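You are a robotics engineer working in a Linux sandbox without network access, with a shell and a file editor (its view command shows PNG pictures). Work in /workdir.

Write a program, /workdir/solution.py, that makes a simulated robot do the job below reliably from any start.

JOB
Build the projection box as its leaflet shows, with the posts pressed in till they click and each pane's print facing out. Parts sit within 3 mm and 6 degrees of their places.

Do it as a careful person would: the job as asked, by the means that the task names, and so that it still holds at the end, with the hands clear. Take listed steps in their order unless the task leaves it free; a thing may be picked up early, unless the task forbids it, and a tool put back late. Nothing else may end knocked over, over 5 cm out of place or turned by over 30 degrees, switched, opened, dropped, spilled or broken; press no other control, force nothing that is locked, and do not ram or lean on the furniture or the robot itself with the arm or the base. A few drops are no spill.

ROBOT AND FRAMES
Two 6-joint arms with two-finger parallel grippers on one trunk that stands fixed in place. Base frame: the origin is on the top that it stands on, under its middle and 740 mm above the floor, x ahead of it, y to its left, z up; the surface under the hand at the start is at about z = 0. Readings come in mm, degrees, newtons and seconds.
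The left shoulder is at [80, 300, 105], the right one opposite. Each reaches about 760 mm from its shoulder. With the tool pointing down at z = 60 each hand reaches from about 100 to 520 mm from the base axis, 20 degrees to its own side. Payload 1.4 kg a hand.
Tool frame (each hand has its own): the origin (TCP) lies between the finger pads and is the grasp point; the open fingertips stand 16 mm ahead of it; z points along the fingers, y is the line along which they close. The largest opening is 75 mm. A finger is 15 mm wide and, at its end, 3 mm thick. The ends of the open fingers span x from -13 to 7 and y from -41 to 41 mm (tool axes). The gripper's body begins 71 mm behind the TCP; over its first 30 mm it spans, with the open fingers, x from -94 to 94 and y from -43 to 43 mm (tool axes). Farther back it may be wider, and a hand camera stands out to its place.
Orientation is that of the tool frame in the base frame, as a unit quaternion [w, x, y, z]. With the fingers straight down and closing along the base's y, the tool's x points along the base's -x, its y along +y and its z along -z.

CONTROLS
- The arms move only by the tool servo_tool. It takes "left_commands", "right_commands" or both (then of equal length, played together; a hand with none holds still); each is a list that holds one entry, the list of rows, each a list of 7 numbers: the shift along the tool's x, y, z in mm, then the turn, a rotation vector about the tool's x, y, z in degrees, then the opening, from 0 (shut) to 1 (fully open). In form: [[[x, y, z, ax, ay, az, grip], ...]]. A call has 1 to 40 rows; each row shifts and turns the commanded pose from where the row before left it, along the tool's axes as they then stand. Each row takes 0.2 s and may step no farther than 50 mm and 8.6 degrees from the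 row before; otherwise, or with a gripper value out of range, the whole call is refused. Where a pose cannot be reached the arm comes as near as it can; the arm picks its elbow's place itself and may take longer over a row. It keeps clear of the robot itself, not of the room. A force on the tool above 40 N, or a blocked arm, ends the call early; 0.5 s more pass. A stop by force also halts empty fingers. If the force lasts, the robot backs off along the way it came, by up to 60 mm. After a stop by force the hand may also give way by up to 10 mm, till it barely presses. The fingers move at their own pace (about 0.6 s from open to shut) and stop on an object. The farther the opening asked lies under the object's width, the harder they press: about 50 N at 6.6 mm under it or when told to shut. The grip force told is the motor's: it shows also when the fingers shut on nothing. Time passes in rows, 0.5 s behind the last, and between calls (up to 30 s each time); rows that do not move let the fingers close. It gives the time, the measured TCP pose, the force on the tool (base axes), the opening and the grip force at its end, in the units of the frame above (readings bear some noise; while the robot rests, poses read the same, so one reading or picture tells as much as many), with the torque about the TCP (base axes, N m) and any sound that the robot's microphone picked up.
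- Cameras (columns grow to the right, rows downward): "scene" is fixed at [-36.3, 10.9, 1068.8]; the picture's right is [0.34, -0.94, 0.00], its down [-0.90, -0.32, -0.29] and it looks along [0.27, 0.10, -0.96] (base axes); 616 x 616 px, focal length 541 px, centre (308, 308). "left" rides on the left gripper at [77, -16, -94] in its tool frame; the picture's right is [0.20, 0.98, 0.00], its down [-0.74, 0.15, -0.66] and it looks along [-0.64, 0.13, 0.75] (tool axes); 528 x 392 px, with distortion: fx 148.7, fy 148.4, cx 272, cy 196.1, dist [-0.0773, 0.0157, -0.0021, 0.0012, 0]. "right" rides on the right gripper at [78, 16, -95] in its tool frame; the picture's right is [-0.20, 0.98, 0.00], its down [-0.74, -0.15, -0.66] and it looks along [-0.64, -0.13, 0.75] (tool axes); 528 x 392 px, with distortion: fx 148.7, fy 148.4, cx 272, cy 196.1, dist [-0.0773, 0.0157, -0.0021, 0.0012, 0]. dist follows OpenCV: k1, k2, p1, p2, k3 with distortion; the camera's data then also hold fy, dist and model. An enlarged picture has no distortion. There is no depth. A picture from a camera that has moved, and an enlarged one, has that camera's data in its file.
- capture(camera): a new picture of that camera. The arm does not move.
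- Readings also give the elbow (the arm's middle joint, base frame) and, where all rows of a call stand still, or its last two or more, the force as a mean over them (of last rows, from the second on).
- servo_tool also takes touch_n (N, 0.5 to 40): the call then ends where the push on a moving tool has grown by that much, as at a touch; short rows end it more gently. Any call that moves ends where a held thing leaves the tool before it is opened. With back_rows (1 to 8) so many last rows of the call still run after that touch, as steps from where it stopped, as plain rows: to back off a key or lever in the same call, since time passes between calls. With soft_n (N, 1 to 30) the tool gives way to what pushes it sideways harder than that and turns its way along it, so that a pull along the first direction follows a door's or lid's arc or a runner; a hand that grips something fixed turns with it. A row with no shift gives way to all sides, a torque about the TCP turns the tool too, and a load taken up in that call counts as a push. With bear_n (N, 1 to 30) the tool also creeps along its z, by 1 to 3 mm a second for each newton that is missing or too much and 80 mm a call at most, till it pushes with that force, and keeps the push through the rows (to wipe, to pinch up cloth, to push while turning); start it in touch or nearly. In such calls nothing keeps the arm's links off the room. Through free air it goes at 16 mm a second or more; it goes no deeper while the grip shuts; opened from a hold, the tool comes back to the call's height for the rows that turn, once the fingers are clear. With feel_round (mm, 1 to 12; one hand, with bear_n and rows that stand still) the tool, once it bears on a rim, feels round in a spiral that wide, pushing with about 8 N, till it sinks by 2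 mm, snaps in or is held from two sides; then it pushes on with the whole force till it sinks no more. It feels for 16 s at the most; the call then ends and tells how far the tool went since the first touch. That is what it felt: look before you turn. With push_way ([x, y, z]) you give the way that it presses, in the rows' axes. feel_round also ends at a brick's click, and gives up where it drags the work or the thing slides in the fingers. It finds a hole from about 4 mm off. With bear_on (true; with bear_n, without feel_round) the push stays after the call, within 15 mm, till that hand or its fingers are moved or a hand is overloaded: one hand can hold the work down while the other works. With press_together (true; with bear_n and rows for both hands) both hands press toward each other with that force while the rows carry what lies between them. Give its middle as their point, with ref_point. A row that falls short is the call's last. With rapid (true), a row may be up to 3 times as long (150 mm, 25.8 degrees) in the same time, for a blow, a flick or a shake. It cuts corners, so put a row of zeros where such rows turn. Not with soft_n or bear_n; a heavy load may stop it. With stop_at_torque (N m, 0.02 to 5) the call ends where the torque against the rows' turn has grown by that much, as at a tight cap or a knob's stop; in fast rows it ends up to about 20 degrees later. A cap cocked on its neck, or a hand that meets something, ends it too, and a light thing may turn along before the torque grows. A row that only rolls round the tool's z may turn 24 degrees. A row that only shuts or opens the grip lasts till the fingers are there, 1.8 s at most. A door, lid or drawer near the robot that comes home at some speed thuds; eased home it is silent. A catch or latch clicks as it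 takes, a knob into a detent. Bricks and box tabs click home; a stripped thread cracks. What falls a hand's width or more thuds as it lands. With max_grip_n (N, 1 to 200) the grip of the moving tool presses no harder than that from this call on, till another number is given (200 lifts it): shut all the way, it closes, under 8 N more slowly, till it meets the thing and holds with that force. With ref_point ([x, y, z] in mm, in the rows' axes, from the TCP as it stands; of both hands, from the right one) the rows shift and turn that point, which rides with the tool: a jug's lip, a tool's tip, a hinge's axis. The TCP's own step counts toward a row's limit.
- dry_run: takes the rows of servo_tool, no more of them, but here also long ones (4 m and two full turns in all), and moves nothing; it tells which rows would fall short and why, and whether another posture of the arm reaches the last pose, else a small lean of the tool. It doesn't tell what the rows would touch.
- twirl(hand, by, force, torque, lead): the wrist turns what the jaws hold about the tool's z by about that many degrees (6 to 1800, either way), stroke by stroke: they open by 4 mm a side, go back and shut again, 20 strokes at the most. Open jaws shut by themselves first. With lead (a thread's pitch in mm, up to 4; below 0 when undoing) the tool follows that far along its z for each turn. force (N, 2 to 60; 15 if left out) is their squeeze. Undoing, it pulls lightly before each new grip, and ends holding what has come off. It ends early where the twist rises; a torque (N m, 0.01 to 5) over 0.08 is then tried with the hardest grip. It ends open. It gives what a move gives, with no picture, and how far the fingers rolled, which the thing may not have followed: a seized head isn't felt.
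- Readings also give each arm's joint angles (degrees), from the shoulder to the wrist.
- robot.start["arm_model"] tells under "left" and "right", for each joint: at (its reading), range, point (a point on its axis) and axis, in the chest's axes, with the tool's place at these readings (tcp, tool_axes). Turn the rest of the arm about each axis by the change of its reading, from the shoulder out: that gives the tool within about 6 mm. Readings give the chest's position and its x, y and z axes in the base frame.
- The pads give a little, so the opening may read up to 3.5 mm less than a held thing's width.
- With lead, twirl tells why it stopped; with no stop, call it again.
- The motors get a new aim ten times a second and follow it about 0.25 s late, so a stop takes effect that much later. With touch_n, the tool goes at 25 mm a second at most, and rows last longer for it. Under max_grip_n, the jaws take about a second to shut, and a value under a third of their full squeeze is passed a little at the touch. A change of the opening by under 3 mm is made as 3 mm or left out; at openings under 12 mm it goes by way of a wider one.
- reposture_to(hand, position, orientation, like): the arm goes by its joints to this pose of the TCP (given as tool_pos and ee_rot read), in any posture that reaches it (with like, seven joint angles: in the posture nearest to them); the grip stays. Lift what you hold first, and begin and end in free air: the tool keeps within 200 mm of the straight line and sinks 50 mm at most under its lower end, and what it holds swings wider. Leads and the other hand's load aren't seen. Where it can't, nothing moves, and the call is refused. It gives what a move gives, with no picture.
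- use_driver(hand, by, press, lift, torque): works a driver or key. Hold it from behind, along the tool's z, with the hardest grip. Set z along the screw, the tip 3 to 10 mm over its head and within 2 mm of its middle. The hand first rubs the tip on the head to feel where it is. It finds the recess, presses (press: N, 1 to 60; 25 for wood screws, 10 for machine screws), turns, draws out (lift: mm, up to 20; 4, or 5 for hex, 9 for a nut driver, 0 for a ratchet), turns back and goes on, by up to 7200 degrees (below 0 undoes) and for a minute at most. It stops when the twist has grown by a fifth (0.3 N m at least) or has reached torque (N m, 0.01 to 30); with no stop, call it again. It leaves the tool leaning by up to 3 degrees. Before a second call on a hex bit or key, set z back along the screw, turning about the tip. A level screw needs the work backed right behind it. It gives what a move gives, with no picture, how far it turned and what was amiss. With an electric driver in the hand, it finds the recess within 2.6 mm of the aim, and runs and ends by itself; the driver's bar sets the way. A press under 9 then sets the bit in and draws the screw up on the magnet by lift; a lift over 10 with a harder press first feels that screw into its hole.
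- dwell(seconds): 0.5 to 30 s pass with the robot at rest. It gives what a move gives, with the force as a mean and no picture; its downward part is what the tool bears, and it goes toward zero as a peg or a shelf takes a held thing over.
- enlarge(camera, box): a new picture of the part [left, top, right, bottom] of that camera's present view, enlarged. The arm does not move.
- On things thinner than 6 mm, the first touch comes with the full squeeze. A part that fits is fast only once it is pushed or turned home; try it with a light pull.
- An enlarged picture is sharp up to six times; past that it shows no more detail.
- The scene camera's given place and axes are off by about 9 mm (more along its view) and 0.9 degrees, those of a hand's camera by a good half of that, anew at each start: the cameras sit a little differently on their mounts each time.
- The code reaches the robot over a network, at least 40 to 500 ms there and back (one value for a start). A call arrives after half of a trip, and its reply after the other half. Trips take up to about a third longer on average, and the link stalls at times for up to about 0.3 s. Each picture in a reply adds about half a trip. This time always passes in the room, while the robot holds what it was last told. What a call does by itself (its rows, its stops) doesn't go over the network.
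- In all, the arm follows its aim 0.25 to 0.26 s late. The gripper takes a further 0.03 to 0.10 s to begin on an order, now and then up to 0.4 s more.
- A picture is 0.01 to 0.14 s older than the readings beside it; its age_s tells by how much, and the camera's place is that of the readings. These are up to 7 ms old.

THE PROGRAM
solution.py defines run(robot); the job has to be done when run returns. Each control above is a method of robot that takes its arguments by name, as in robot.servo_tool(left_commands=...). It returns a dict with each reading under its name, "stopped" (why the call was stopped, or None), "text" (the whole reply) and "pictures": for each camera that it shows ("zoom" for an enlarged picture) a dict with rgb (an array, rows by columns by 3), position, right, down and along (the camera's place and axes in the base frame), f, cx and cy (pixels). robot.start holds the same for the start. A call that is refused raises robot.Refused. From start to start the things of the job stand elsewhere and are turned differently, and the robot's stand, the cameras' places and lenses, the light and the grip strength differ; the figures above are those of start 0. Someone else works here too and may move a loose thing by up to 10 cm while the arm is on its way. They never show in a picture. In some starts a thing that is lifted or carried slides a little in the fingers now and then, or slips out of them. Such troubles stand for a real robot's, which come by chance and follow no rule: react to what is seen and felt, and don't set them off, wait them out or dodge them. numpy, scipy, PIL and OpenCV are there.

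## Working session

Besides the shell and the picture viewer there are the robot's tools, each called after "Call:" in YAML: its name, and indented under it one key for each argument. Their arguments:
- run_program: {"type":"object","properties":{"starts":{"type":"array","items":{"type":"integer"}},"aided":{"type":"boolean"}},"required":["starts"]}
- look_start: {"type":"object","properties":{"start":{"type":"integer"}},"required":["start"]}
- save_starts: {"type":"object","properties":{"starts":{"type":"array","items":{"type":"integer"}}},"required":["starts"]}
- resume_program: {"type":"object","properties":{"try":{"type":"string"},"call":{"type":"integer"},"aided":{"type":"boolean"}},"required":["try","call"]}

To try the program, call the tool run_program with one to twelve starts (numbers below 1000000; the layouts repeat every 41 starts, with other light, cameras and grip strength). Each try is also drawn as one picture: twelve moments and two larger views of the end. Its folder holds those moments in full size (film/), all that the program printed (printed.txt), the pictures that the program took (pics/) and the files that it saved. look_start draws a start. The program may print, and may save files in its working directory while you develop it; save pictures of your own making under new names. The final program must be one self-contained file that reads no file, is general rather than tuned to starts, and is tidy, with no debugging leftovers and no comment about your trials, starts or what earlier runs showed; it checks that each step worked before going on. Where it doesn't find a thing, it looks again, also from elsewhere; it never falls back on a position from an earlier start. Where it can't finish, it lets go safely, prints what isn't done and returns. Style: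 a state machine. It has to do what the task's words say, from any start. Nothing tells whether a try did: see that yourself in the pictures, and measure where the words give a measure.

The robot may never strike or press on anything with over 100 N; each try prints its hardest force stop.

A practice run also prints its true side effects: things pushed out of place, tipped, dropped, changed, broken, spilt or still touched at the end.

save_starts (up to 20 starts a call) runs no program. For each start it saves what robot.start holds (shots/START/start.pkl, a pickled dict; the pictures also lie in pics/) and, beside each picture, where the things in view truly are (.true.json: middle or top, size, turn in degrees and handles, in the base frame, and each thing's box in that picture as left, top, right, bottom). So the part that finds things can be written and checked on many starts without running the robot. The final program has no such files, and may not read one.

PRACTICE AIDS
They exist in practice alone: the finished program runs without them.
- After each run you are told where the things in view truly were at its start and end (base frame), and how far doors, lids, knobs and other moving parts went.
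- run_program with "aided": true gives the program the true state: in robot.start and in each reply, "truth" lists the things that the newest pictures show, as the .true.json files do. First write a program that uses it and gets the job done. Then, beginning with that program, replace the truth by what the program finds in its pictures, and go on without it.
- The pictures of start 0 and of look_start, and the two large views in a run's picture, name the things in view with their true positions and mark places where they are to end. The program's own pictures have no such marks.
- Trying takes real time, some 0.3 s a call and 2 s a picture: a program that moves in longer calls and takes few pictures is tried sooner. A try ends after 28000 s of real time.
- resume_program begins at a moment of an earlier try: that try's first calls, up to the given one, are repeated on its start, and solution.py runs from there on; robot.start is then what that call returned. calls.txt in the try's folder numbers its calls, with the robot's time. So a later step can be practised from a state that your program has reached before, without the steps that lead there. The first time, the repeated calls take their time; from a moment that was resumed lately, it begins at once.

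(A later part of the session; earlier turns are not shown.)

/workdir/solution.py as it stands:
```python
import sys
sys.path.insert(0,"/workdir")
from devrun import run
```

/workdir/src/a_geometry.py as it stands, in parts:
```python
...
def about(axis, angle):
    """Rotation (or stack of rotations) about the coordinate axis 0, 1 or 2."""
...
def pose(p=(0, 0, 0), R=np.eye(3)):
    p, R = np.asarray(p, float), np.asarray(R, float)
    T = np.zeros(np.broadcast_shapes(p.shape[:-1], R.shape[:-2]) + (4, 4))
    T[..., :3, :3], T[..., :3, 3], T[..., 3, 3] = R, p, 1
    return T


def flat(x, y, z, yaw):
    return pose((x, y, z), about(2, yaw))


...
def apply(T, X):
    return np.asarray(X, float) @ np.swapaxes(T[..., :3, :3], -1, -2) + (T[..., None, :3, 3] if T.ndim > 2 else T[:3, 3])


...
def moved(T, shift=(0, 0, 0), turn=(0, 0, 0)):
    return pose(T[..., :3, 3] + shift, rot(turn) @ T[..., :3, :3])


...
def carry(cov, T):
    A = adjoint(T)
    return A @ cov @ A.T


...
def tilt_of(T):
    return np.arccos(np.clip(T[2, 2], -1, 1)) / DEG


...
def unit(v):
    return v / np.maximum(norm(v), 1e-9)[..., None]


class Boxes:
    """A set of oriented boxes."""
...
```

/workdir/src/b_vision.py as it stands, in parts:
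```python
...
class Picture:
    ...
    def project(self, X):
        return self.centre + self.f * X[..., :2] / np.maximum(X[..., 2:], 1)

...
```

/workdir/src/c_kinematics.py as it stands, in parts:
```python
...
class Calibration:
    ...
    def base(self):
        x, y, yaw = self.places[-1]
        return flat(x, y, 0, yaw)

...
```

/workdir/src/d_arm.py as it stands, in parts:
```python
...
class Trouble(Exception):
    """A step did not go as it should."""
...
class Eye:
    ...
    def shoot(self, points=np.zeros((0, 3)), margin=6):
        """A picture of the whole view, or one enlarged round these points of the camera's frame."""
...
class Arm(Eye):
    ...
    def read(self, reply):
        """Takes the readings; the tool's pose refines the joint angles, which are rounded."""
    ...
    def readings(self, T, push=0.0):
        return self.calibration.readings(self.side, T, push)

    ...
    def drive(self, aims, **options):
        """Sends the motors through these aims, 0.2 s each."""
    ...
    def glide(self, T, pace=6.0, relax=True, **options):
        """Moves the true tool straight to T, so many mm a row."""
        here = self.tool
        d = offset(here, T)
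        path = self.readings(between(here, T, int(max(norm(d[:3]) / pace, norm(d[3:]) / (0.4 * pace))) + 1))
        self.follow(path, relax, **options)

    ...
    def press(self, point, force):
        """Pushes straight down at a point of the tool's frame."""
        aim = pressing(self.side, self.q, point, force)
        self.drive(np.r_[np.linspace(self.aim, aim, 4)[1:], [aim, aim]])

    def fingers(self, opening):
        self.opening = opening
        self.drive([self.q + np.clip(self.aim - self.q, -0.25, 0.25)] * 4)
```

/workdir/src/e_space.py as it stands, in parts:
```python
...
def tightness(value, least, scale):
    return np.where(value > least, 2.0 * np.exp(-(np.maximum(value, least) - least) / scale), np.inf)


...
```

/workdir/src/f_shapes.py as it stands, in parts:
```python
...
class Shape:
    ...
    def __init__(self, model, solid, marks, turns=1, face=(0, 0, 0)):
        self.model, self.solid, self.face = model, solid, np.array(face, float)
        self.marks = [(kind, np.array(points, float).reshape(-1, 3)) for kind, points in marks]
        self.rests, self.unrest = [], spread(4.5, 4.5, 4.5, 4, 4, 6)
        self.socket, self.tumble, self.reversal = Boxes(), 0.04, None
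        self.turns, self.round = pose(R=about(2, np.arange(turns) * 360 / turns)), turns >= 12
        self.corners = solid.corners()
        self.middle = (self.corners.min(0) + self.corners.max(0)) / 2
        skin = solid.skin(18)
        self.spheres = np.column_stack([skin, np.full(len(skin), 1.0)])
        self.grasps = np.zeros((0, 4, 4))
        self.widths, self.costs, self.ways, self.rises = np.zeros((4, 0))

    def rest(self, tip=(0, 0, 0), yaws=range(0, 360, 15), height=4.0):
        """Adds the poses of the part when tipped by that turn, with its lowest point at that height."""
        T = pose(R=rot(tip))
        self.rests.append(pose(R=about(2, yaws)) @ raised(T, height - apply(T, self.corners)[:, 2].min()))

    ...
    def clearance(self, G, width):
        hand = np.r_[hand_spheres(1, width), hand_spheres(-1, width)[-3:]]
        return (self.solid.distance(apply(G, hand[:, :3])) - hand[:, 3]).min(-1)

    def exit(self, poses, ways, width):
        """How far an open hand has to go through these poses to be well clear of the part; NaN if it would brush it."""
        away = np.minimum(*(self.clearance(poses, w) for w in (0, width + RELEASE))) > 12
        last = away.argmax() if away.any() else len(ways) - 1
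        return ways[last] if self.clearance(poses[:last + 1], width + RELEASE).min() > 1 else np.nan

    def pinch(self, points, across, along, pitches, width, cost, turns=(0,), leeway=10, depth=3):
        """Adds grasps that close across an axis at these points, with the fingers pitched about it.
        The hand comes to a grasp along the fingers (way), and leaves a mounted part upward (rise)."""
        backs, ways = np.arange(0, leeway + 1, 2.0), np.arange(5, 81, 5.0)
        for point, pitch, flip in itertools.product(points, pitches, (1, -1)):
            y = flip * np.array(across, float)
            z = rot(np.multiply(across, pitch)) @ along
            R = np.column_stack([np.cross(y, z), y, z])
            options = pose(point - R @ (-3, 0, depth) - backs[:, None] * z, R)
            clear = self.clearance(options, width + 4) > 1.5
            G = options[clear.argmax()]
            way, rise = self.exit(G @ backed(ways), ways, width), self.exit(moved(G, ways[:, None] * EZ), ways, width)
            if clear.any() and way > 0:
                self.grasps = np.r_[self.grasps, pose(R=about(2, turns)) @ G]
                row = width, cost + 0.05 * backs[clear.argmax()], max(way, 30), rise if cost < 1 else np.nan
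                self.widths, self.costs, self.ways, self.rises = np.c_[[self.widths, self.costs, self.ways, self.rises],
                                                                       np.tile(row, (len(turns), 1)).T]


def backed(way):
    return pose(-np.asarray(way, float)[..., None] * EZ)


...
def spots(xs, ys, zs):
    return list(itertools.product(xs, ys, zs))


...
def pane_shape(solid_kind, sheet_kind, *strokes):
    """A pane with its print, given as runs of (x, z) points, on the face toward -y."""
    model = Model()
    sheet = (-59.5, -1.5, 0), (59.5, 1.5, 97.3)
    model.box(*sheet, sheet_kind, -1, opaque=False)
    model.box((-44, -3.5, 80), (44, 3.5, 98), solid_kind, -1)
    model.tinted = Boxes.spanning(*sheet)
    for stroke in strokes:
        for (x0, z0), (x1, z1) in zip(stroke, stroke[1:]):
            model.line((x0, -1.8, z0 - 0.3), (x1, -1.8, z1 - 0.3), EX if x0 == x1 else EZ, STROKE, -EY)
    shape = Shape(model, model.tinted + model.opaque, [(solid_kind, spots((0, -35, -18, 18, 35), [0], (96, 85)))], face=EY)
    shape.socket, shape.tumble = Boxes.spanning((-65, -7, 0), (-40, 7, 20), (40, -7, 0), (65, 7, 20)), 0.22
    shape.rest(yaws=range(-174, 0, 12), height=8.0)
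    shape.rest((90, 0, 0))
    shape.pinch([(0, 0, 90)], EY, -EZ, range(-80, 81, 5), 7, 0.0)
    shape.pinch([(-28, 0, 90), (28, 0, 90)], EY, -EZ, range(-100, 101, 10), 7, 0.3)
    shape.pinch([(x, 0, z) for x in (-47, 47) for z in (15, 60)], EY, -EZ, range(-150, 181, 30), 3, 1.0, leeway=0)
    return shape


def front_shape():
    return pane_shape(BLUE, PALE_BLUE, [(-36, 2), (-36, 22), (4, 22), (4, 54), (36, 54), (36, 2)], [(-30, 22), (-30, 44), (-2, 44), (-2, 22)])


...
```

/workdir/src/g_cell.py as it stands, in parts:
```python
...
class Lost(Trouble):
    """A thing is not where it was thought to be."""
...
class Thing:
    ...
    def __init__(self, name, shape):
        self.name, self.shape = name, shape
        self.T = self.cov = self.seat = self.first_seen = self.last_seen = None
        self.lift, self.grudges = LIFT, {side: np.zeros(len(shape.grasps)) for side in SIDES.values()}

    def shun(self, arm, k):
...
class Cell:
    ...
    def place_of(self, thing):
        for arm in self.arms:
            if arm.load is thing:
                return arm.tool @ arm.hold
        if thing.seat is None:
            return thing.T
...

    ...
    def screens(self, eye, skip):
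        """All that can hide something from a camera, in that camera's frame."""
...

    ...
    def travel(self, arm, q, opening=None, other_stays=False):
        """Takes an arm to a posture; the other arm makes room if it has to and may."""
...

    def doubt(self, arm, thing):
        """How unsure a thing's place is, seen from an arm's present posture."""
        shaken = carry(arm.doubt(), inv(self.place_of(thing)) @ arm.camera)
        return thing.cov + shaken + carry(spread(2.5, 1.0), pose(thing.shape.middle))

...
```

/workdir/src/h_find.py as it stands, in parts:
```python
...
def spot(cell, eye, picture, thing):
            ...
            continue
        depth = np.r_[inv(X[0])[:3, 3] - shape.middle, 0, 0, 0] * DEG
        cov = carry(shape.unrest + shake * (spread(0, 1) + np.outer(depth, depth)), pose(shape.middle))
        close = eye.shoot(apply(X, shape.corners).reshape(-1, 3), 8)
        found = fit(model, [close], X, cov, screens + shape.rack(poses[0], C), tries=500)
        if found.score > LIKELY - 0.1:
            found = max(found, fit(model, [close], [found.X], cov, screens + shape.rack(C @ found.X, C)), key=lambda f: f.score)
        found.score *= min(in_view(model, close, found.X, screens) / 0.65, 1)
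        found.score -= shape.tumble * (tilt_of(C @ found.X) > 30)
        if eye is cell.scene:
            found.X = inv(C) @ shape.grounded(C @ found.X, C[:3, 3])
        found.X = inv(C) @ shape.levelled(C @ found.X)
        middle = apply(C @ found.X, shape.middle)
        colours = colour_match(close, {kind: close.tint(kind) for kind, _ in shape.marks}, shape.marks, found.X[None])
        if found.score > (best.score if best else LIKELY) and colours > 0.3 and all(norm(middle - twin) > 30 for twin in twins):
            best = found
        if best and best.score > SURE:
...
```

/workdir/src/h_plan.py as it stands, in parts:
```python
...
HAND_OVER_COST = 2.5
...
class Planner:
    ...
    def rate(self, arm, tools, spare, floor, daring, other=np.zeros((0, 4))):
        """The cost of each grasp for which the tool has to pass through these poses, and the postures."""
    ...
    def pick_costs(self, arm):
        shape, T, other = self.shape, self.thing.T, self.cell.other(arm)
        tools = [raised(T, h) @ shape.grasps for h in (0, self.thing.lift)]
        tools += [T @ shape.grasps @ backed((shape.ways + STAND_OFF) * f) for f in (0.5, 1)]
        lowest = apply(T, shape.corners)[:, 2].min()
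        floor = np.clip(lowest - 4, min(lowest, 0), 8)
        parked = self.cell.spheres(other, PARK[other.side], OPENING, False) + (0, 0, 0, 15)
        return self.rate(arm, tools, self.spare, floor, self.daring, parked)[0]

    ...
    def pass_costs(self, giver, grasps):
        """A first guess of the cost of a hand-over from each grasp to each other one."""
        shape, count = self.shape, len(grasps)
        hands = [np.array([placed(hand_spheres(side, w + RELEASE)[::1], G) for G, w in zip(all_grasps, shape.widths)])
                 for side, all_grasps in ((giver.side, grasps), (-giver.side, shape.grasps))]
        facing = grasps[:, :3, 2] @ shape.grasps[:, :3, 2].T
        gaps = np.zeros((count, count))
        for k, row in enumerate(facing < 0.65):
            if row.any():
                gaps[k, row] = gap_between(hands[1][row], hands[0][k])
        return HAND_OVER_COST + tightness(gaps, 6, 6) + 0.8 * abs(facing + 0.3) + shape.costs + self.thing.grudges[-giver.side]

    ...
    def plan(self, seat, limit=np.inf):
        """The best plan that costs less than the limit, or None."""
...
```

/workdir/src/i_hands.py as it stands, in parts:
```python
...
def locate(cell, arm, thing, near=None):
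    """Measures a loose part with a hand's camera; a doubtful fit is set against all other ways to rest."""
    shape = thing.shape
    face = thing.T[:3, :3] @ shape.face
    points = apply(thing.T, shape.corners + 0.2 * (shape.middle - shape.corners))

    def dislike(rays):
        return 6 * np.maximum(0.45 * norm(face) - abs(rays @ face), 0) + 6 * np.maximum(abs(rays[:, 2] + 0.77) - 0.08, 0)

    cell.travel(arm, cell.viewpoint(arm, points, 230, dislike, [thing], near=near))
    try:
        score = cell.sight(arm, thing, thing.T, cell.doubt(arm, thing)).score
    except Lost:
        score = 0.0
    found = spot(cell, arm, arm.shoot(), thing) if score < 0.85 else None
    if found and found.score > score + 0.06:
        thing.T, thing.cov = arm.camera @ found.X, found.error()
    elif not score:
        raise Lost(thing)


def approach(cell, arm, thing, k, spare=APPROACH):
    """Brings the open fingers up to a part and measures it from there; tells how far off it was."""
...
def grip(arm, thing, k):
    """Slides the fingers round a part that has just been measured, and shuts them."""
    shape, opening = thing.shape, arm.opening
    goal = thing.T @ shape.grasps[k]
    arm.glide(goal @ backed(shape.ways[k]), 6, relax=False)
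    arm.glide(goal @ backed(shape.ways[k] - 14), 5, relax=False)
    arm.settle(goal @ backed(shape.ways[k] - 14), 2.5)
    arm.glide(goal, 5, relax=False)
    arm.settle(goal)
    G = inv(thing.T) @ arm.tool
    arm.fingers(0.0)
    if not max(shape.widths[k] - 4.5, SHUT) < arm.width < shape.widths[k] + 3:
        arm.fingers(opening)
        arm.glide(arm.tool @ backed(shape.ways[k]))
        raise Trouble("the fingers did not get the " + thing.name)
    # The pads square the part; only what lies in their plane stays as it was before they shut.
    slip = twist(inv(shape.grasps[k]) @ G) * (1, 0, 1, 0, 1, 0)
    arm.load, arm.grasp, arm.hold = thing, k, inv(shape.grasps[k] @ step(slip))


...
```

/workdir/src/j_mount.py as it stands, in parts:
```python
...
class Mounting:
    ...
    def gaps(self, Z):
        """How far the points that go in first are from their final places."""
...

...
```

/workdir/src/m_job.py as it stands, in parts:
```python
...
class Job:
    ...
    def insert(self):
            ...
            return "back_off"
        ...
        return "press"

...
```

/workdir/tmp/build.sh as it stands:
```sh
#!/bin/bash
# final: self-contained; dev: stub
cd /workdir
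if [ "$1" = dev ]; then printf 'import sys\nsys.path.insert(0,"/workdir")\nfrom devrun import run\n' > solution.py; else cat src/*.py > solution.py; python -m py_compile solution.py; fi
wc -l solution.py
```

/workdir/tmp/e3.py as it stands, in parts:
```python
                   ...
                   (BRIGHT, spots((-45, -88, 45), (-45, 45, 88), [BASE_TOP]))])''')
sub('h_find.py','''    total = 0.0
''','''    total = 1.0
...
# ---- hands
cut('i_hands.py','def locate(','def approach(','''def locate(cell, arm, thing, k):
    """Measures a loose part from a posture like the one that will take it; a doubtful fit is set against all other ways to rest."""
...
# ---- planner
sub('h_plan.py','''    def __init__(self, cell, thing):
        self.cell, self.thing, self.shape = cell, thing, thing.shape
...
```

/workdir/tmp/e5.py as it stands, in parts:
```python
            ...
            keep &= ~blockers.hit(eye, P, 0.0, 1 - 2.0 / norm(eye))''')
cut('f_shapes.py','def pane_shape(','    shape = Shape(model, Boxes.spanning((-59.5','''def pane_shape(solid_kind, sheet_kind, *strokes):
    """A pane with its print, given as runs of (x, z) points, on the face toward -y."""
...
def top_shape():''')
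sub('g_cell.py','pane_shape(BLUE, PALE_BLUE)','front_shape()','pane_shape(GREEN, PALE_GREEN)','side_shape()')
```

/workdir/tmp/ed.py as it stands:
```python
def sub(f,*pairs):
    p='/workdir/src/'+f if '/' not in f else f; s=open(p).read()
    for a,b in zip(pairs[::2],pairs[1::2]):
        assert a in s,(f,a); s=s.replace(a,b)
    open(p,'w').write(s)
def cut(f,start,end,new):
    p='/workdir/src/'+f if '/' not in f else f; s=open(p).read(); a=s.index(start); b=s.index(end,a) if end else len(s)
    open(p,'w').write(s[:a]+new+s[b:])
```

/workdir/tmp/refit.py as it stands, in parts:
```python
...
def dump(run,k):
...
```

```bash
cd /workdir; cp -r src src_bak_043; cat > tmp/e1.py <<'EOF'
from ed import *
sub('f_shapes.py',
'''        self.socket, self.tumble, self.reversal = Boxes(), 0.04, None
''','''        self.socket, self.tumble, self.reversal, self.lettering = Boxes(), 0.04, None, None
''',
'''        self.widths, self.costs, self.ways, self.rises = np.zeros((4, 0))
''','''        self.widths, self.costs, self.ways, self.rises, self.bearings = np.zeros((5, 0))
''')
cut('f_shapes.py','    def pinch(self','def backed','''    def add_grasps(self, grasps, *figures):
        """Each grasp has a width, a cost, the way along the fingers by which the hand comes to it,
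        the rise by which it leaves a mounted part, and the force with which the fingertips bear down as they shut."""
        self.grasps = np.r_[self.grasps, grasps]
        table = [self.widths, self.costs, self.ways, self.rises, self.bearings]
        self.widths, self.costs, self.ways, self.rises, self.bearings = np.c_[table, np.tile(figures, (len(grasps), 1)).T]

    def pinch(self, points, across, along, pitches, width, cost, turns=(0,), leeway=10, depth=3):
        """Adds grasps that close across an axis at these points, with the fingers pitched about it."""
        backs, ways = np.arange(0, leeway + 1, 2.0), np.arange(5, 81, 5.0)
        for point, pitch, flip in itertools.product(points, pitches, (1, -1)):
            y = flip * np.array(across, float)
            z = rot(np.multiply(across, pitch)) @ along
            R = np.column_stack([np.cross(y, z), y, z])
            options = pose(point - R @ (-3, 0, depth) - backs[:, None] * z, R)
            clear = self.clearance(options, width + 4) > 1.5
            G = options[clear.argmax()]
            way, rise = self.exit(G @ backed(ways), ways, width), self.exit(moved(G, ways[:, None] * EZ), ways, width)
            if clear.any() and way > 0:
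                self.add_grasps(pose(R=about(2, turns)) @ G, width, cost + 0.05 * backs[clear.argmax()], max(way, 30),
                                rise if cost < 1 else np.nan, 0.0)

    def scrape(self, points, across, along, width, cost):
        """Adds grasps at a low ledge, toward which the fingertips slide over the face that these points lie in."""
        for point, y in itertools.product(points, (across, -across)):
            R = np.column_stack([np.cross(y, along), y, along])
            self.add_grasps([pose(point - R @ (-3, 0, 16), R)], width, cost, 30, np.nan, 4.0)


''')
sub('f_shapes.py',
'''    shape.rest((90, 0, 0))
    shape.pinch([(0, 0, 90)]''','''    shape.lettering = np.array([spots(np.arange(-18, 19), [-3.5], [z]) for z in (86, 88, 90, 92)], float)
    for side in (-1, 1):
        shape.rest((90 * side, 0, 0), height=2.0)
        shape.scrape(spots((-25, 0, 25), [1.5 * side], [89]), EZ, -side * EY, 18, 1.5)
    shape.pinch([(0, 0, 90)]''')
sub('h_find.py',
'''found.score -= shape.tumble * (tilt_of(C @ found.X) > 30)''',
'''found.score -= (0.04 if thing.handled else shape.tumble) * (tilt_of(C @ found.X) > 30)''')
sub('g_cell.py',
'''        self.T = self.cov = self.seat = self.first_seen = self.last_seen = None
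''','''        self.T = self.cov = self.seat = self.first_seen = self.last_seen = None
        self.handled = False
''',
'''    def doubt(self, arm, thing):
''','''    def read_print(self, arm, thing):
        """Turns a pane's pose round if its lettering is on the other face. Tells whether the place for it was in plain view."""
        X, lettering = inv(arm.camera) @ thing.T, thing.shape.lettering
        front = -unit(inv(X)[:3, 3] - lettering[0, 0])[1]
        points = apply(X, lettering.reshape(-1, 3) * (1, np.sign(front), 1))
        if abs(front) < 0.3 or self.screens(arm, [thing]).hit(np.zeros(3), points, 0.0, 0.98).any():
            return False
        picture = arm.shoot(points, 8)
        red = picture.read(picture.project(points).reshape(len(lettering), -1, 2), 0.7)[..., 0]
        if (abs(red[:, 3:] - red[:, :-3]).mean() > 0.13) != (front > 0):
            thing.T, thing.cov = thing.T @ flat(0, 0, 0, 180), carry(thing.cov, flat(0, 0, 0, 180))
        return True

    def doubt(self, arm, thing):
''')
sub('i_hands.py',
'''    elif not score:
        raise Lost(thing)
''','''    elif not score:
        raise Lost(thing)
    if shape.lettering is not None and not cell.read_print(arm, thing) and tilt_of(thing.T) > 30:
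        raise Trouble("the print of the " + thing.name + " cannot be seen")
''',
'''    G = inv(thing.T) @ arm.tool
    arm.fingers(0.0)
''','''    G, thing.handled = inv(thing.T) @ arm.tool, True
    if shape.bearings[k]:
        arm.glide(goal @ backed(-4), 2, relax=False)
        for arm.opening in (opening, 0.0):
            arm.press(16 * EZ, shape.bearings[k])
        G[:3, 3] += (shape.grasps[k, :3, 3] - G[:3, 3]) @ G[:3, 2] * G[:3, 2]
    arm.fingers(0.0)
''')
sub('h_plan.py',
'''        return HAND_OVER_COST + tightness(gaps, 6, 6) + 0.8 * abs(facing + 0.3) + shape.costs + self.thing.grudges[-giver.side]''',
'''        gaps[:, shape.bearings > 0] = 0
        return HAND_OVER_COST + tightness(gaps, 6, 6) + 0.8 * abs(facing + 0.3) + shape.costs + self.thing.grudges[-giver.side]''',
'''        return self.rate(arm, tools, self.spare, floor, self.daring, parked)[0]''',
'''        costs = self.rate(arm, tools, self.spare, floor, self.daring, parked)[0]
        return np.where((shape.bearings > 0) & (tools[0][:, 2, 2] > -0.85), np.inf, costs)''')
EOF
cd tmp; python e1.py; cd ..; cat tmp/stat.py | head -40; python - <<'EOF'
import sys; sys.path.insert(0,'/workdir')
from dev import *
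s=front_shape(); print(len(s.grasps), s.bearings.sum()/4, s.grasps[0], [r[0][2] for r in s.rests])
EOF
```

```text
import sys,re,glob,collections
for d in sorted(sum((glob.glob('/workdir/runs/%03d_start*'%int(r)) for r in sys.argv[1:]),[]),key=lambda d:(d.split('_')[0],int(d.split('start')[1]))):
    out=[]; cur=None; srch=0
    for l in open(d+'/log.txt'):
        w=l.split()
        if len(w)<3: continue
        if w[2]=='STATE':
            if w[3]=='choose':
                if cur: out.append(cur)
                else: srch=w[0]
                cur=dict(n='',h=0,m=0,a=0,i=0,t=0,c=w[0])
            if cur:
                cur['h']+=w[3]=='pass_on'; cur['m']+=w[3]=='back_off'; cur['t']+=w[3]=='recover'
        elif cur:
            if w[2]=='plan': cur['n']=w[3][:2]
            cur['a']+=w[2]=='align' and w[3]=='False'; cur['i']+=w[2]=='inspect' and w[3]=='False'
    print(d.split('/')[-1][1:].replace('start',''),'s%s'%srch,' '.join(c['n']+''.join('%s%d'%(k.upper(),c[k]) for k in 'hmait' if c[k]) for c in out+[cur or dict(n='',h=0,m=0,a=0,i=0,t=0)]))
192 12.0 [[ -1.    0.    0.  -28. ]
 [  0.    0.    1.  -17.5]
 [  0.    1.    0.   89. ]
 [  0.    0.    0.    1. ]] [array([0., 0., 1., 8.]), array([ 0. , -1. ,  0. ,  5.5]), array([0. , 1. , 0. , 5.5])]
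```

```bash
cd /workdir; cat > tmp/e1.py <<'EOF'
from ed import *
sub('i_hands.py',
'''        arm.glide(goal @ backed(-4), 2, relax=False)
        for arm.opening in (opening, 0.0):
            arm.press(16 * EZ, shape.bearings[k])
''','''        arm.glide(goal @ backed(-4), 2, relax=False)
        arm.press(16 * EZ, shape.bearings[k])
        arm.opening = 0.0
        arm.drive([arm.aim] * 4)
''')
EOF
cd tmp; python e1.py; cd ..
cat > tmp/p_drop.py <<'EOF'
import __main__
def _install(job,cell,which,share):
    old=Job.carry
    def carry(self):
        t=self.plan.thing; arm=self.holder
        if t.name in which and not getattr(t,'dropped',0):
            t.dropped=1; T=cell.place_of(t); B=cell.calibration.base()
            for f in (share,share*.7,share*.4,0):
                G=moved(T,np.r_[(B[:2,3]-T[:2,3])*f,50],RANDOM.normal(size=3)*12)
                try: cell.travel(arm,arm.readings(G@inv(arm.hold))); break
                except Trouble: pass
            log('DROP at',cell.place_of(t)[:3,3].round())
            arm.fingers(arm.width+12); arm.fingers(0.0)
        return old(self)
    Job.carry=carry
EOF
python - <<'EOF'
import json
json.dump({"dump":1,"setbacks":5,"truth":1,"stop":{"present":1},"patch":"exec(open('/workdir/tmp/p_drop.py').read(),globals()); job.steps=[[job.steps[3][int(HERE.split('start')[1])%2]]]; _install(job,cell,('blue pane','green pane'),0.5)"},open('/workdir/tmp/cfg.json','w'))
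EOF
tmp/build.sh dev
```

```text
3 solution.py
```

Call:
run_program:
  starts: [5,6,8,15]
  aided: true

```text
start 5: the program ran to its end; ended at 463 s after 185 calls; force stops 0; side effects: views pane1 is still touched; picture: runs/044_start5/film.png
truly, at the start (base frame, mm): projection base middle [331.0, 51.0, 15.0], turned -166.0 degrees; orange step block middle [273.0, 279.0, 35.0], turned -62.0 degrees; orange round boss middle [308.0, 464.0, 20.0], turned -119.0 degrees; blue pane middle [319.0, -298.0, 57.0], turned -91.0 degrees; green pane middle [403.0, -300.0, 57.0], turned -91.0 degrees; yellow pane middle [466.0, 335.0, 21.0], turned 83.0 degrees; grooved post middle [232.0, -217.0, 70.0], turned -91.0 degrees; grooved post middle [231.0, -277.0, 70.0], turned -91.0 degrees; grooved post middle [230.0, -337.0, 70.0], turned -91.0 degrees; grooved post middle [229.0, -397.0, 70.0], turned -91.0 degrees; parts board middle [345.0, -309.0, 14.0], turned -91.0 degrees; parts board middle [320.0, 322.0, 13.0], turned -89.0 degrees; projection box leaflet middle [626.0, 10.0, 133.0], turned -90.0 degrees
truly, at the end (base frame, mm): projection base middle [331.0, 51.0, 15.0], turned -166.0 degrees; orange step block middle [273.0, 279.0, 35.0], turned -62.0 degrees; orange round boss middle [308.0, 464.0, 20.0], turned -119.0 degrees; blue pane middle [319.0, -298.0, 57.0], turned -91.0 degrees; green pane middle [298.0, 91.0, 320.0], turned -158.0 degrees; yellow pane middle [466.0, 335.0, 21.0], turned 83.0 degrees; grooved post middle [232.0, -217.0, 70.0], turned -91.0 degrees; grooved post middle [231.0, -277.0, 70.0], turned -91.0 degrees; parts board middle [320.0, 322.0, 13.0], turned -89.0 degrees; projection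 box leaflet middle [627.0, 10.0, 133.0], turned -90.0 degrees
51 Setback in the state 'calibrate': the base is not where it was
124 Setback in the state 'carry': the green pane has left the fingers

start 6: the program ran to its end; ended at 298 s after 143 calls; force stops 0; side effects: views pane0 is still touched; picture: runs/044_start6/film.png
truly, at the start (base frame, mm): projection base middle [210.0, 67.0, 15.0], turned 153.0 degrees; orange step block middle [189.0, 286.0, 34.0], turned 128.0 degrees; orange round boss middle [303.0, 330.0, 28.0], turned -179.0 degrees; blue pane middle [330.0, -245.0, 57.0], turned -90.0 degrees; green pane middle [415.0, -245.0, 57.0], turned -90.0 degrees; yellow pane middle [450.0, 419.0, 26.0], turned 135.0 degrees; grooved post middle [241.0, -165.0, 70.0], turned -90.0 degrees; grooved post middle [241.0, -225.0, 70.0], turned -90.0 degrees; grooved post middle [241.0, -285.0, 70.0], turned -90.0 degrees; grooved post middle [241.0, -345.0, 70.0], turned -90.0 degrees; parts board middle [356.0, -255.0, 14.0], turned -90.0 degrees; parts board middle [356.0, 375.0, 13.0], turned -90.0 degrees; projection box leaflet middle [626.0, 60.0, 133.0], turned -90.0 degrees
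truly, at the end (base frame, mm): projection base middle [210.0, 67.0, 15.0], turned 153.0 degrees; orange step block middle [189.0, 286.0, 34.0], turned 128.0 degrees; orange round boss middle [303.0, 330.0, 28.0], turned -179.0 degrees; blue pane middle [423.0, 32.0, 356.0], turned 148.0 degrees; green pane middle [415.0, -245.0, 57.0], turned -90.0 degrees; yellow pane middle [450.0, 419.0, 26.0], turned 135.0 degrees; grooved post middle [241.0, -165.0, 70.0], turned -90.0 degrees; grooved post middle [241.0, -225.0, 70.0], turned -90.0 degrees; grooved post middle [241.0, -285.0, 70.0], turned -90.0 degrees; grooved post middle [241.0, -345.0, 70.0], turned -90.0 degrees; projection box leaflet middle [626.0, 60.0, 133.0], turned -90.0 degrees
71 Setback in the state 'carry': the blue pane has left the fingers
99 Setback in the state 'pick': stopped in row 11 (right hand): the held thing left the tool; the commanded pose is now the measured one

start 8: the program ran to its end; ended at 340 s after 161 calls; force stops 0; side effects: views pane0 is still touched; picture: runs/044_start8/film.png
truly, at the start (base frame, mm): projection base middle [231.0, 91.0, 15.0], turned -73.0 degrees; orange step block middle [224.0, 322.0, 35.0], turned -160.0 degrees; orange round boss middle [194.0, 511.0, 28.0], turned 144.0 degrees; blue pane middle [298.0, -181.0, 57.0], turned -91.0 degrees; green pane middle [383.0, -182.0, 57.0], turned -91.0 degrees; yellow pane middle [478.0, 436.0, 22.0], turned -8.0 degrees; grooved post middle [210.0, -99.0, 70.0], turned -91.0 degrees; grooved post middle [209.0, -159.0, 70.0], turned -91.0 degrees; grooved post middle [208.0, -219.0, 70.0], turned -91.0 degrees; grooved post middle [208.0, -279.0, 70.0], turned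 -91.0 degrees; parts board middle [324.0, -191.0, 14.0], turned -91.0 degrees; parts board middle [343.0, 412.0, 13.0], turned -92.0 degrees; projection box leaflet middle [626.0, 118.0, 133.0], turned -91.0 degrees
truly, at the end (base frame, mm): projection base middle [231.0, 91.0, 15.0], turned -73.0 degrees; orange step block middle [224.0, 322.0, 35.0], turned -160.0 degrees; orange round boss middle [194.0, 511.0, 28.0], turned 144.0 degrees; blue pane middle [371.0, 141.0, 284.0], turned -133.0 degrees; green pane middle [383.0, -182.0, 57.0], turned -91.0 degrees; yellow pane middle [478.0, 436.0, 22.0], turned -8.0 degrees; grooved post middle [210.0, -99.0, 70.0], turned -91.0 degrees; grooved post middle [209.0, -159.0, 70.0], turned -91.0 degrees; grooved post middle [208.0, -219.0, 70.0], turned -91.0 degrees; grooved post middle [208.0, -279.0, 70.0], turned -91.0 degrees; projection box leaflet middle [626.0, 118.0, 133.0], turned -91.0 degrees; parts board middle [324.0, -191.0, 14.0], turned -91.0 degrees; parts board middle [343.0, 412.0, 13.0], turned -92.0 degrees
51 Setback in the state 'calibrate': the base is not where it was
114 Setback in the state 'carry': the blue pane has left the fingers

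start 15: the program ran to its end; ended at 367 s after 157 calls; force stops 0; side effects: none; picture: runs/044_start15/film.png
truly, at the start (base frame, mm): projection base middle [231.0, 62.0, 15.0], turned -29.0 degrees; orange step block middle [192.0, 298.0, 35.0], turned -104.0 degrees; orange round boss middle [199.0, 452.0, 28.0], turned -101.0 degrees; blue pane middle [322.0, -268.0, 57.0], turned -90.0 degrees; green pane middle [406.0, -268.0, 57.0], turned -90.0 degrees; yellow pane middle [397.0, 416.0, 27.0], turned -10.0 degrees; grooved post middle [234.0, -188.0, 70.0], turned -90.0 degrees; grooved post middle [234.0, -248.0, 70.0], turned -90.0 degrees; grooved post middle [234.0, -308.0, 70.0], turned -90.0 degrees; grooved post middle [234.0, -368.0, 70.0], turned -90.0 degrees; parts board middle [349.0, -278.0, 14.0], turned -90.0 degrees; parts board middle [307.0, 374.0, 13.0], turned -82.0 degrees; projection box leaflet middle [629.0, 23.0, 133.0], turned -91.0 degrees
truly, at the end (base frame, mm): projection base middle [231.0, 62.0, 15.0], turned -29.0 degrees; orange round boss middle [199.0, 452.0, 28.0], turned -101.0 degrees; blue pane middle [322.0, -268.0, 57.0], turned -90.0 degrees; green pane middle [429.0, -264.0, 25.0], turned -91.0 degrees; yellow pane middle [397.0, 416.0, 27.0], turned -10.0 degrees; grooved post middle [234.0, -188.0, 70.0], turned -90.0 degrees; grooved post middle [234.0, -248.0, 70.0], turned -90.0 degrees; grooved post middle [234.0, -308.0, 70.0], turned -90.0 degrees; grooved post middle [234.0, -368.0, 70.0], turned -90.0 degrees; parts board middle [349.0, -278.0, 14.0], turned -90.0 degrees; projection box leaflet middle [629.0, 23.0, 133.0], turned -91.0 degrees; parts board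 middle [307.0, 374.0, 13.0], turned -82.0 degrees
52 Setback in the state 'calibrate': the base is not where it was
123 Setback in the state 'carry': the green pane has left the fingers
138 Setback in the state 'survey': no way to bring the green pane to its place
149 Setback in the state 'survey': no way to bring the green pane to its place
157 Setback in the state 'survey': no way to bring the green pane to its place
```

```bash
cd /workdir; for s in 5 6 8 15; do echo == $s; sed -n '/DROP/,$p' runs/044_start$s/log.txt | grep -v "nudge" | cut -c1-170 | head -64; done
```

```text
== 5
122  326.6 DROP at [ 360. -116.   92.]
123  328.4   fingers left 17.9 18.1 [-0.  0. -0.]
124  330.2 PRINT Setback in the state 'carry': the green pane has left the fingers
124  330.2 TROUBLE drive:134 < fingers:213 < new:48 < carry:13 < step:30 Trouble
124  330.2 STATE recover (real 296 s)
126  335.8 STATE search (real 300 s)
127  335.8 SHIFT green pane [ 64. 137. -49.] -84 tilt 83
128  335.8   fit036 spot s green pane share 0.82 n 229 moved [ -34.6  -16.1  -20.4   -3.1 -128.9 -111. ] d 1206 2.0s
128  335.8   fit037 spot s green pane share 0.79 n 228 moved [ 0.2 -1.5  1.8  0.6  0.2  0.3] d 1209 0.5s
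129  335.8   fit038 spot s green pane share 0.41 n 343 moved [  9.9  28.6  -4.4 -13.8 -19.5 175.2] d 1287 1.7s
130  335.8   fit039 spot s green pane share 0.81 n 209 moved [ -6.7  24.7 -17.8  97.1   8.   19. ] d 1203 3.8s
130  335.8   fit040 spot s green pane share 0.81 n 222 moved [ 0.1 -2.9  3.6  1.6  0.6  1. ] d 1207 0.5s
131  335.8   fit041 spot s green pane share 0.30 n 328 moved [-20.3 -12.8   4.1   0.3  14.6 154.7] d 1171 1.9s
131  335.8  spot scene green pane 0.75 (0 -2 -2, -163 15)BAD
131  335.8 STATE choose (real 320 s)
131  335.8   plan green pane None
131  335.8   plan green pane ([('r', 9, 90), ('l', 156, 150), ('r', 61, 39)], 9.6)
131  335.8 STATE locate (real 321 s)
136  362.2   fit042 sight r green pane share 0.89 n 245 moved [  5.2 -13.5  -5.8 -16.1  -5.1  -8.6] d 243 0.8s
136  362.2   sight true error (0 -1 0, -179 0)BAD
138  362.2   fit043 spot r green pane share 0.38 n 304 moved [  10.2  -10.1    1.2    9.3   -2.5 -177.8] d 233 1.7s
139  362.2   fit044 spot r green pane share 0.92 n 359 moved [ -26.1   -4.5    3.5   -9.   -11.8 -178.7] d 243 2.0s
139  362.2   fit045 spot r green pane share 0.92 n 359 moved [-0.  0.  0.  0.  0. -0.] d 243 1.2s
139  362.2  spot right green pane 0.88 (0 5 0, 0 0)
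140  362.2   plan green pane ([('r', 5, 90), ('l', 156, 150), ('r', 63, 45)], 9.3)
140  362.2 STATE pick (real 347 s)
143  374.8   fit046 sight r green pane share 0.92 n 289 moved [ 1.  -0.8 -0.5  0.  -0.2 -0.4] d 195 0.5s
143  374.8   sight true error (0 0 0, 0 0)
148  384.3   press right 4.0 [ 441.2 -197.5   13.7] [ 0. -0.  7.] False
150  387.7   fingers right 0.0 17.0 [1. 0. 3.]
152  391.0   fit047 in_hand r green pane share 0.92 n 362 moved [-1.1 -1.4  0.2 -0.9  0.5  0.6] d 165 0.5s
152  391.0 STATE carry (real 372 s)
152  391.0   plan green pane ([('r', 5, 90), ('l', 156, 150), ('r', 63, 45)], 6.9)
152  391.0 STATE pass_on (real 372 s)
155  399.0   fit048 in_hand r green pane share 0.84 n 351 moved [ 0.5 -0.5  0.1 -0.2 -0.3 -0.2] d 164 0.7s
158  406.6   fit049 sight l green pane share 0.70 n 213 moved [ 2.2 -0.7  0.7 -0.5  0.1 -0.1] d 124 0.6s
158  406.6   sight true error (0 -1 -2, 114 0)BAD
166  419.7   fingers left 0.0 2.2 [-1.  1.  0.]
167  421.5   fingers right 32.0 31.8 [0. 0. 1.]
169  424.9   fit050 in_hand l green pane share 0.61 n 211 moved [ 0.6 -0.4 -0.8 -0.1 -0.3  0. ] d 72 1.0s
170  424.9   fit051 in_hand l green pane share 0.60 n 200 moved [ 0.7 -0.3 -0.7 -0.2 -0.3  0. ] d 72 2.1s
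170  424.9 STATE carry (real 422 s)
170  424.9   plan green pane ([('l', 156, 150), ('r', 63, 45)], 3.1)
170  424.9 STATE pass_on (real 422 s)
173  435.7   fit052 in_hand l green pane share 0.59 n 212 moved [-0.   0.   0.2 -0.1  0.1  0. ] d 72 0.9s
174  435.7   fit053 in_hand l green pane share 0.59 n 201 moved [-0.   0.   0.2 -0.1  0.1 -0. ] d 72 2.1s
177  447.2   fit054 sight r green pane share 0.87 n 164 moved [-1.1 -1.3 -5.7 -0.2 -3.1 -0.6] d 221 0.5s
177  447.2   sight true error (1 4 1, 13 0)BAD
182  457.4   fingers right 0.0 6.3 [ 0. -1.  0.]
183  459.2   fingers left 17.0 17.0 [-0.  0. -1.]
185  462.6   fit055 in_hand r green pane share 0.88 n 202 moved [ 0.5  0.3  2.6 -0.3  2.   0.4] d 155 0.6s
185  462.6 STATE carry (real 472 s)
185  462.6   plan green pane ([('r', 63, 45)], 0.5)
185  462.6 STATE present (real 472 s)
== 6
 69  175.3 DROP at [280. -73.  97.]
 70  176.9   fingers left 18.2 18.2 [-0. -0. -0.]
 71  178.4 PRINT Setback in the state 'carry': the blue pane has left the fingers
 71  178.4 TROUBLE drive:134 < fingers:213 < new:48 < carry:13 < step:30 Trouble
 71  178.4 STATE recover (real 164 s)
 72  180.5 STATE search (real 165 s)
 73  180.5 SHIFT blue pane [-101.  192.  -36.] -6 tilt 94
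 74  180.5   fit018 spot s blue pane share 0.08 n 109 moved [-1.5 12.6  0.5  4.   1.5 20.4] d 1106 2.2s
 75  180.5   fit019 spot s blue pane share 0.08 n 190 moved [-24.6   0.2   6.3  -1.   18.   -0.6] d 1114 1.7s
 75  180.5  spot scene blue pane None
 76  180.5  spot left blue pane None
 77  180.5  spot right blue pane None
 83  196.8   fit020 spot r blue pane share 0.99 n 274 moved [ 10.9  20.3   1.8   4.3  -5.1 -15.2] d 359 1.3s
 83  196.8   fit021 spot r blue pane share 0.99 n 274 moved [ 0.  -0.   0.   0.  -0.  -0.1] d 359 0.3s
 83  196.8  spot right blue pane 0.95 (8 11 1, -15 0)BAD
 83  196.8 STATE choose (real 183 s)
 83  196.8   plan blue pane ([('r', 6, 90), ('l', 131, 29)], 6.2)
 83  196.8 STATE locate (real 184 s)
 86  206.7   fit022 sight r blue pane share 0.94 n 238 moved [ 1.  -1.6 -1.6 -0.3 -0.3 -0.8] d 252 0.6s
 86  206.7   sight true error (0 0 0, -17 0)BAD
 87  206.7   plan blue pane ([('r', 6, 90), ('l', 131, 29)], 6.3)
 87  206.7 STATE pick (real 192 s)
 90  210.9   fit023 sight r blue pane share 0.95 n 283 moved [-0.6 -0.1 -0.6 -0.1 -0.1 -0.1] d 199 0.7s
 90  210.9   sight true error (0 0 0, -17 0)BAD
 95  218.8   press right 4.0 [202.4 -18.4  24.6] [1. 1. 6.] False
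 97  221.8   fingers right 0.0 16.8 [ 0. -1.  3.]
 98  224.5    text ['stopped in row 11 (right hand): the held thing left the tool; the commanded pose is now the measured one']
 99  225.3 PRINT Setback in the state 'pick': stopped in row 11 (right hand): the held thing left the tool; the commanded pose is now the measured one
 99  225.3 TROUBLE drive:130 < follow:156 < glide:180 < lift:96 < pick:141 < step:30 Trouble
 99  225.3 STATE recover (real 210 s)
101  228.9   fingers left 14.0 14.0 [-0.  0. -0.]
102  233.1 STATE search (real 216 s)
103  233.1 SHIFT blue pane [ 3. -9. -2.] 1 tilt 93
104  233.1   fit024 spot s blue pane share 0.17 n 252 moved [-1.1 -7.2  1.6 -0.6  2.2 29.7] d 1092 2.7s
105  233.1   fit025 spot s blue pane share 0.92 n 189 moved [ 24.9  -7.3   2.6 -16.4   4.3 162.9] d 1125 2.1s
105  233.1   fit026 spot s blue pane share 0.91 n 189 moved [-0.4 -1.1 -0.2  0.3  0.2 -1.6] d 1126 0.6s
106  233.1   fit027 spot s blue pane share 0.23 n 321 moved [-18.3 -15.5   5.6  -3.3   8.9   3. ] d 1115 2.3s
107  233.1   fit028 spot s blue pane share 0.19 n 263 moved [ 5.4 13.9 -1.4 -0.5 -5.5  7. ] d 1094 2.7s
107  233.1  spot scene blue pane 0.66 (12 8 -13, -16 1)BAD
107  233.1 STATE choose (real 235 s)
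107  233.1   plan blue pane None
107  233.1   plan blue pane ([('r', 8, 90), ('l', 139, 70)], 11.7)
107  233.1 STATE locate (real 236 s)
110  247.9   fit029 sight r blue pane share 0.95 n 232 moved [-5.8 10.   0.9 -2.2 -0.7  2.7] d 241 0.4s
110  247.9   sight true error (0 0 0, -15 0)BAD
111  247.9   plan blue pane ([('r', 6, 90), ('l', 131, 29)], 9.1)
111  247.9 STATE pick (real 243 s)
114  251.9   fit030 sight r blue pane share 0.95 n 285 moved [-0.9  1.   0.3  0.2 -0.1  0.5] d 196 0.7s
114  251.9   sight true error (0 0 0, -14 0)BAD
122  262.6   press right 4.0 [204.5 -25.4  24.2] [-0.  0.  7.] False
124  265.5   fingers right 0.0 16.8 [-1. -1.  4.]
126  268.5   fit031 in_hand r blue pane share 0.90 n 305 moved [ 3.5 -4.1  0.4 -5.4 -1.6 13.7] d 168 0.9s
126  268.5 STATE carry (real 265 s)
126  268.5   plan blue pane ([('r', 6, 90), ('l', 131, 29)], 4.7)
126  268.5 STATE pass_on (real 265 s)
129  276.4   fit032 in_hand r blue pane share 0.89 n 326 moved [-0.8 -0.3 -0.  -0.1  0.1  0.1] d 169 0.6s
132  282.5   fit033 sight l blue pane share 0.89 n 165 moved [-1.6  1.9  1.5  0.3 -0.  -0.2] d 244 0.5s
132  282.5   sight true error (0 0 2, -2 0)
140  292.8   fingers left 0.0 6.2 [ 0. -0.  0.]
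141  294.4   fingers right 32.0 31.9 [-0.  0. -0.]
143  297.5   fit034 in_hand l blue pane share 0.90 n 154 moved [ 1.2  0.1 -2.6  0.2 -0.7 -0.2] d 195 0.7s
143  297.5 STATE carry (real 300 s)
143  297.5   plan blue pane ([('l', 131, 29)], 0.9)
143  297.5 STATE present (real 300 s)
== 8
112  255.3 DROP at [267. -47.  96.]
113  256.9   fingers right 18.2 17.9 [-0.  0.  0.]
114  258.5 PRINT Setback in the state 'carry': the blue pane has left the fingers
114  258.5 TROUBLE drive:134 < fingers:213 < new:48 < carry:13 < step:30 Trouble
114  258.5 STATE recover (real 242 s)
115  260.6 STATE search (real 244 s)
116  260.6 SHIFT blue pane [ 11. 110. -39.] -30 tilt 86
117  260.6   fit034 spot s blue pane share 0.24 n 274 moved [-6.3 -0.9 -2.4 -7.2 -1.1 10.5] d 1495 1.3s
117  260.6  spot scene blue pane None
118  260.6  spot left blue pane None
120  260.6   fit035 spot r blue pane share 0.76 n 242 moved [ 22.8   3.1   5.5  -1.   -4.5 168.2] d 242 2.2s
120  260.6   fit036 spot r blue pane share 0.76 n 241 moved [-0.3  0.2 -0.1 -0.  -0.  -0. ] d 242 1.3s
121  260.6   fit037 spot r blue pane share 0.69 n 189 moved [  -2.2   -4.8   -0.     1.1   -2.6 -168.4] d 284 1.5s
121  260.6   fit038 spot r blue pane share 0.69 n 190 moved [ 0.1  1.5  0.1  0.9 -0.1  0.2] d 283 1.1s
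122  260.6   fit039 spot r blue pane share 0.85 n 177 moved [ 13.9   8.5  -5.3  -1.5 -13.9 -10.7] d 225 1.6s
122  260.6   fit040 spot r blue pane share 0.79 n 177 moved [ 2.4  0.4 -0.7 -0.6 -1.  -1.9] d 227 1.1s
122  260.6  spot right blue pane 0.78 (4 0 -1, 171 1)BAD
122  260.6 STATE choose (real 263 s)
122  260.6   plan blue pane ([('l', 11, 90), ('r', 105, 29)], 8.2)
122  260.6 STATE locate (real 264 s)
127  283.2   fit041 sight l blue pane share 0.80 n 253 moved [ 3.3  1.1  0.4 -0.4 -0.9 -2.8] d 213 1.0s
127  283.2   sight true error (2 0 0, 168 0)BAD
129  283.2   fit042 spot l blue pane share 0.52 n 219 moved [ 19.  -15.4  -0.7  -9.3 -12.7   8.4] d 339 2.1s
130  283.2   fit043 spot l blue pane share 0.81 n 263 moved [-22.6  -8.8  -3.   21.5  -2.4 165.2] d 213 2.0s
130  283.2   fit044 spot l blue pane share 0.81 n 263 moved [-0.   0.2 -0.1  0.1 -0.  -0.1] d 213 1.0s
130  283.2  spot left blue pane 0.77 (6 1 0, 168 0)BAD
131  283.2   plan blue pane ([('l', 1, 90), ('r', 131, 29)], 8.4)
131  283.2 STATE pick (real 287 s)
134  295.2   fit045 sight l blue pane share 0.97 n 414 moved [ 0.2  1.2 -1.5  0.5  0.2  0.1] d 197 0.8s
134  295.2   sight true error (0 0 -1, -11 0)
141  305.5   press left 4.0 [360.2 -68.5  13.7] [0. 1. 6.] False
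143  308.7   fingers left 0.0 17.2 [0. 1. 2.]
145  311.9   fit046 in_hand l blue pane share 0.92 n 449 moved [-0.2 -0.7  0.7  0.3  0.1 -0.6] d 164 0.6s
145  311.9 STATE carry (real 313 s)
145  311.9   plan blue pane ([('l', 1, 90), ('r', 131, 29)], 6.5)
145  311.9 STATE pass_on (real 313 s)
148  319.1   fit047 in_hand l blue pane share 0.92 n 449 moved [-0.3  0.  -0.  -0.   0.2  0. ] d 164 0.6s
151  325.0   fit048 sight r blue pane share 0.91 n 163 moved [-1.6  0.2 -0.1 -0.2 -0.2  0.2] d 245 0.4s
151  325.0   sight true error (1 1 0, 9 0)
158  334.8   fingers right 0.0 6.2 [2. 1. 1.]
159  336.4   fingers left 32.0 32.0 [-0.  0. -0.]
161  339.6   fit049 in_hand r blue pane share 0.95 n 148 moved [ 0.1  0.2 -1.7 -0.1 -0.9  0.4] d 195 0.4s
161  339.6 STATE carry (real 350 s)
161  339.6   plan blue pane ([('r', 131, 29)], 2.3)
161  339.6 STATE present (real 350 s)
== 15
121  306.9 DROP at [ 396. -270.   97.]
122  308.4   fingers right 18.2 18.2 [ 0. -0. -0.]
123  310.1 PRINT Setback in the state 'carry': the green pane has left the fingers
123  310.1 TROUBLE drive:134 < fingers:213 < new:48 < carry:13 < step:30 Trouble
123  310.1 STATE recover (real 285 s)
124  312.2 STATE search (real 287 s)
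125  312.2 SHIFT green pane [ 23.   4. -32.] -1 tilt 106
126  312.2   fit036 spot s green pane share 0.23 n 266 moved [ -0.4 -17.6  -1.7  -6.    2.8 -10.1] d 1361 1.2s
127  312.2   fit037 spot s green pane share 0.32 n 375 moved [-3.6 -2.4  2.8 -6.5  0.1 -1.7] d 1260 2.2s
128  312.2   fit038 spot s green pane share 0.58 n 271 moved [ 20.5 -54.8  12.2  20.2 134.8 113.6] d 1279 3.3s
128  312.2   fit039 spot s green pane share 0.75 n 265 moved [ 11.4  19.9 -10.    5.5  -4.4  -7.7] d 1255 0.9s
129  312.2   fit040 spot s green pane share 0.74 n 266 moved [-39.2 -38.4   1.1   4.   25.1 176.5] d 1253 2.1s
129  312.2   fit041 spot s green pane share 0.74 n 266 moved [ 0.4  0.6 -0.4  0.   0.   0. ] d 1252 0.9s
129  312.2  spot scene green pane 0.70 (0 -22 -19, 176 0)BAD
129  312.2 STATE choose (real 307 s)
129  312.2   plan green pane None
129  312.2   plan green pane None
129  312.2   plan green pane None
129  312.2 STATE survey (real 307 s)
132  328.5   fit042 sight r green pane share 0.77 n 250 moved [ 18.2  17.5 -14.9  -0.1   0.2   1.6] d 184 1.0s
132  328.5   sight true error (0 0 0, 179 0)BAD
134  328.5   fit043 spot r green pane share 0.42 n 287 moved [ 17.6 -41.7  -3.2 -14.4  -2.9  -0. ] d 307 0.9s
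135  328.5   fit044 spot r green pane share 0.74 n 224 moved [-8.9 33.4  0.6 15.8 -2.5 -0.1] d 185 1.4s
135  328.5   fit045 spot r green pane share 0.74 n 224 moved [ 0.3  0.6 -0.1  0.3 -0.1  0.1] d 184 1.0s
136  328.5   fit046 spot r green pane share 0.30 n 273 moved [ -18.3   -9.9   -2.    -7.7  -24.8 -165.7] d 256 1.1s
137  328.5   fit047 spot r green pane share 0.49 n 304 moved [ -6.8  -6.5  14.    4.7  25.6 177.5] d 225 1.3s
137  328.5  spot right green pane 0.70 (-8 -3 0, 177 0)BAD
138  328.5   plan green pane None
138  328.5   plan green pane None
138  328.5   plan green pane None
138  328.5 PRINT Setback in the state 'survey': no way to bring the green pane to its place
138  328.5 TROUBLE make_plan:63 < survey:121 < step:30 Trouble
138  328.5 STATE recover (real 329 s)
140  341.2   fingers right 14.0 14.1 [-0.  0. -0.]
140  341.2 STATE search (real 332 s)
140  341.2 STATE choose (real 332 s)
140  341.2   plan green pane None
140  341.2   plan green pane None
140  341.2   plan green pane None
140  341.2 STATE survey (real 332 s)
143  344.5   fit048 sight r green pane share 0.83 n 317 moved [-0.4 -0.3  0.3 -0.3 -0.  -0. ] d 211 0.5s
143  344.5   sight true error (0 0 0, 0 0)
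145  344.5   fit049 spot r green pane share 0.21 n 228 moved [ 2.   0.1  0.7  2.1  0.2 -7.3] d 291 0.9s
146  344.5   fit050 spot r green pane share 0.22 n 273 moved [ -14.6   -4.4   -2.2   -4.7  -19.8 -176.1] d 280 0.8s
147  344.5   fit051 spot r green pane share 0.79 n 189 moved [-14.1  34.    2.6  16.   -2.5  -0. ] d 212 1.8s
147  344.5   fit052 spot r green pane share 0.77 n 190 moved [ 0.8  1.8 -0.3  0.5 -0.1  0.6] d 210 0.7s
148  344.5   fit053 spot r green pane share 0.78 n 326 moved [19.7 33.3 13.5 16.  -2.5 -0.4] d 212 1.3s
148  344.5   fit054 spot r green pane share 0.78 n 326 moved [ 0.1  0.2 -0.   0.1 -0.   0.1] d 212 0.9s
148  344.5  spot right green pane 0.74 (-8 -3 0, 177 0)BAD
149  344.5   plan green pane None
149  344.5   plan green pane None
149  344.5   plan green pane None
149  344.5 PRINT Setback in the state 'survey': no way to bring the green pane to its place
149  344.5 TROUBLE make_plan:63 < survey:121 < step:30 Trouble
149  344.5 STATE recover (real 351 s)
150  355.9 STATE search (real 353 s)
150  355.9 STATE choose (real 353 s)
150  355.9   plan green pane None
150  355.9   plan green pane None
150  355.9   plan green pane None
150  355.9 STATE survey (real 353 s)
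153  360.8   fit055 sight r green pane share 0.84 n 328 moved [-0.1  0.8  0.4  0.2 -0.1 -0.2] d 197 0.5s
153  360.8   sight true error (0 0 0, 0 0)
155  360.8   fit056 spot r green pane share 0.26 n 293 moved [ 4.9 -2.8  3.2 -7.6 -1.  -2.1] d 304 1.1s
```

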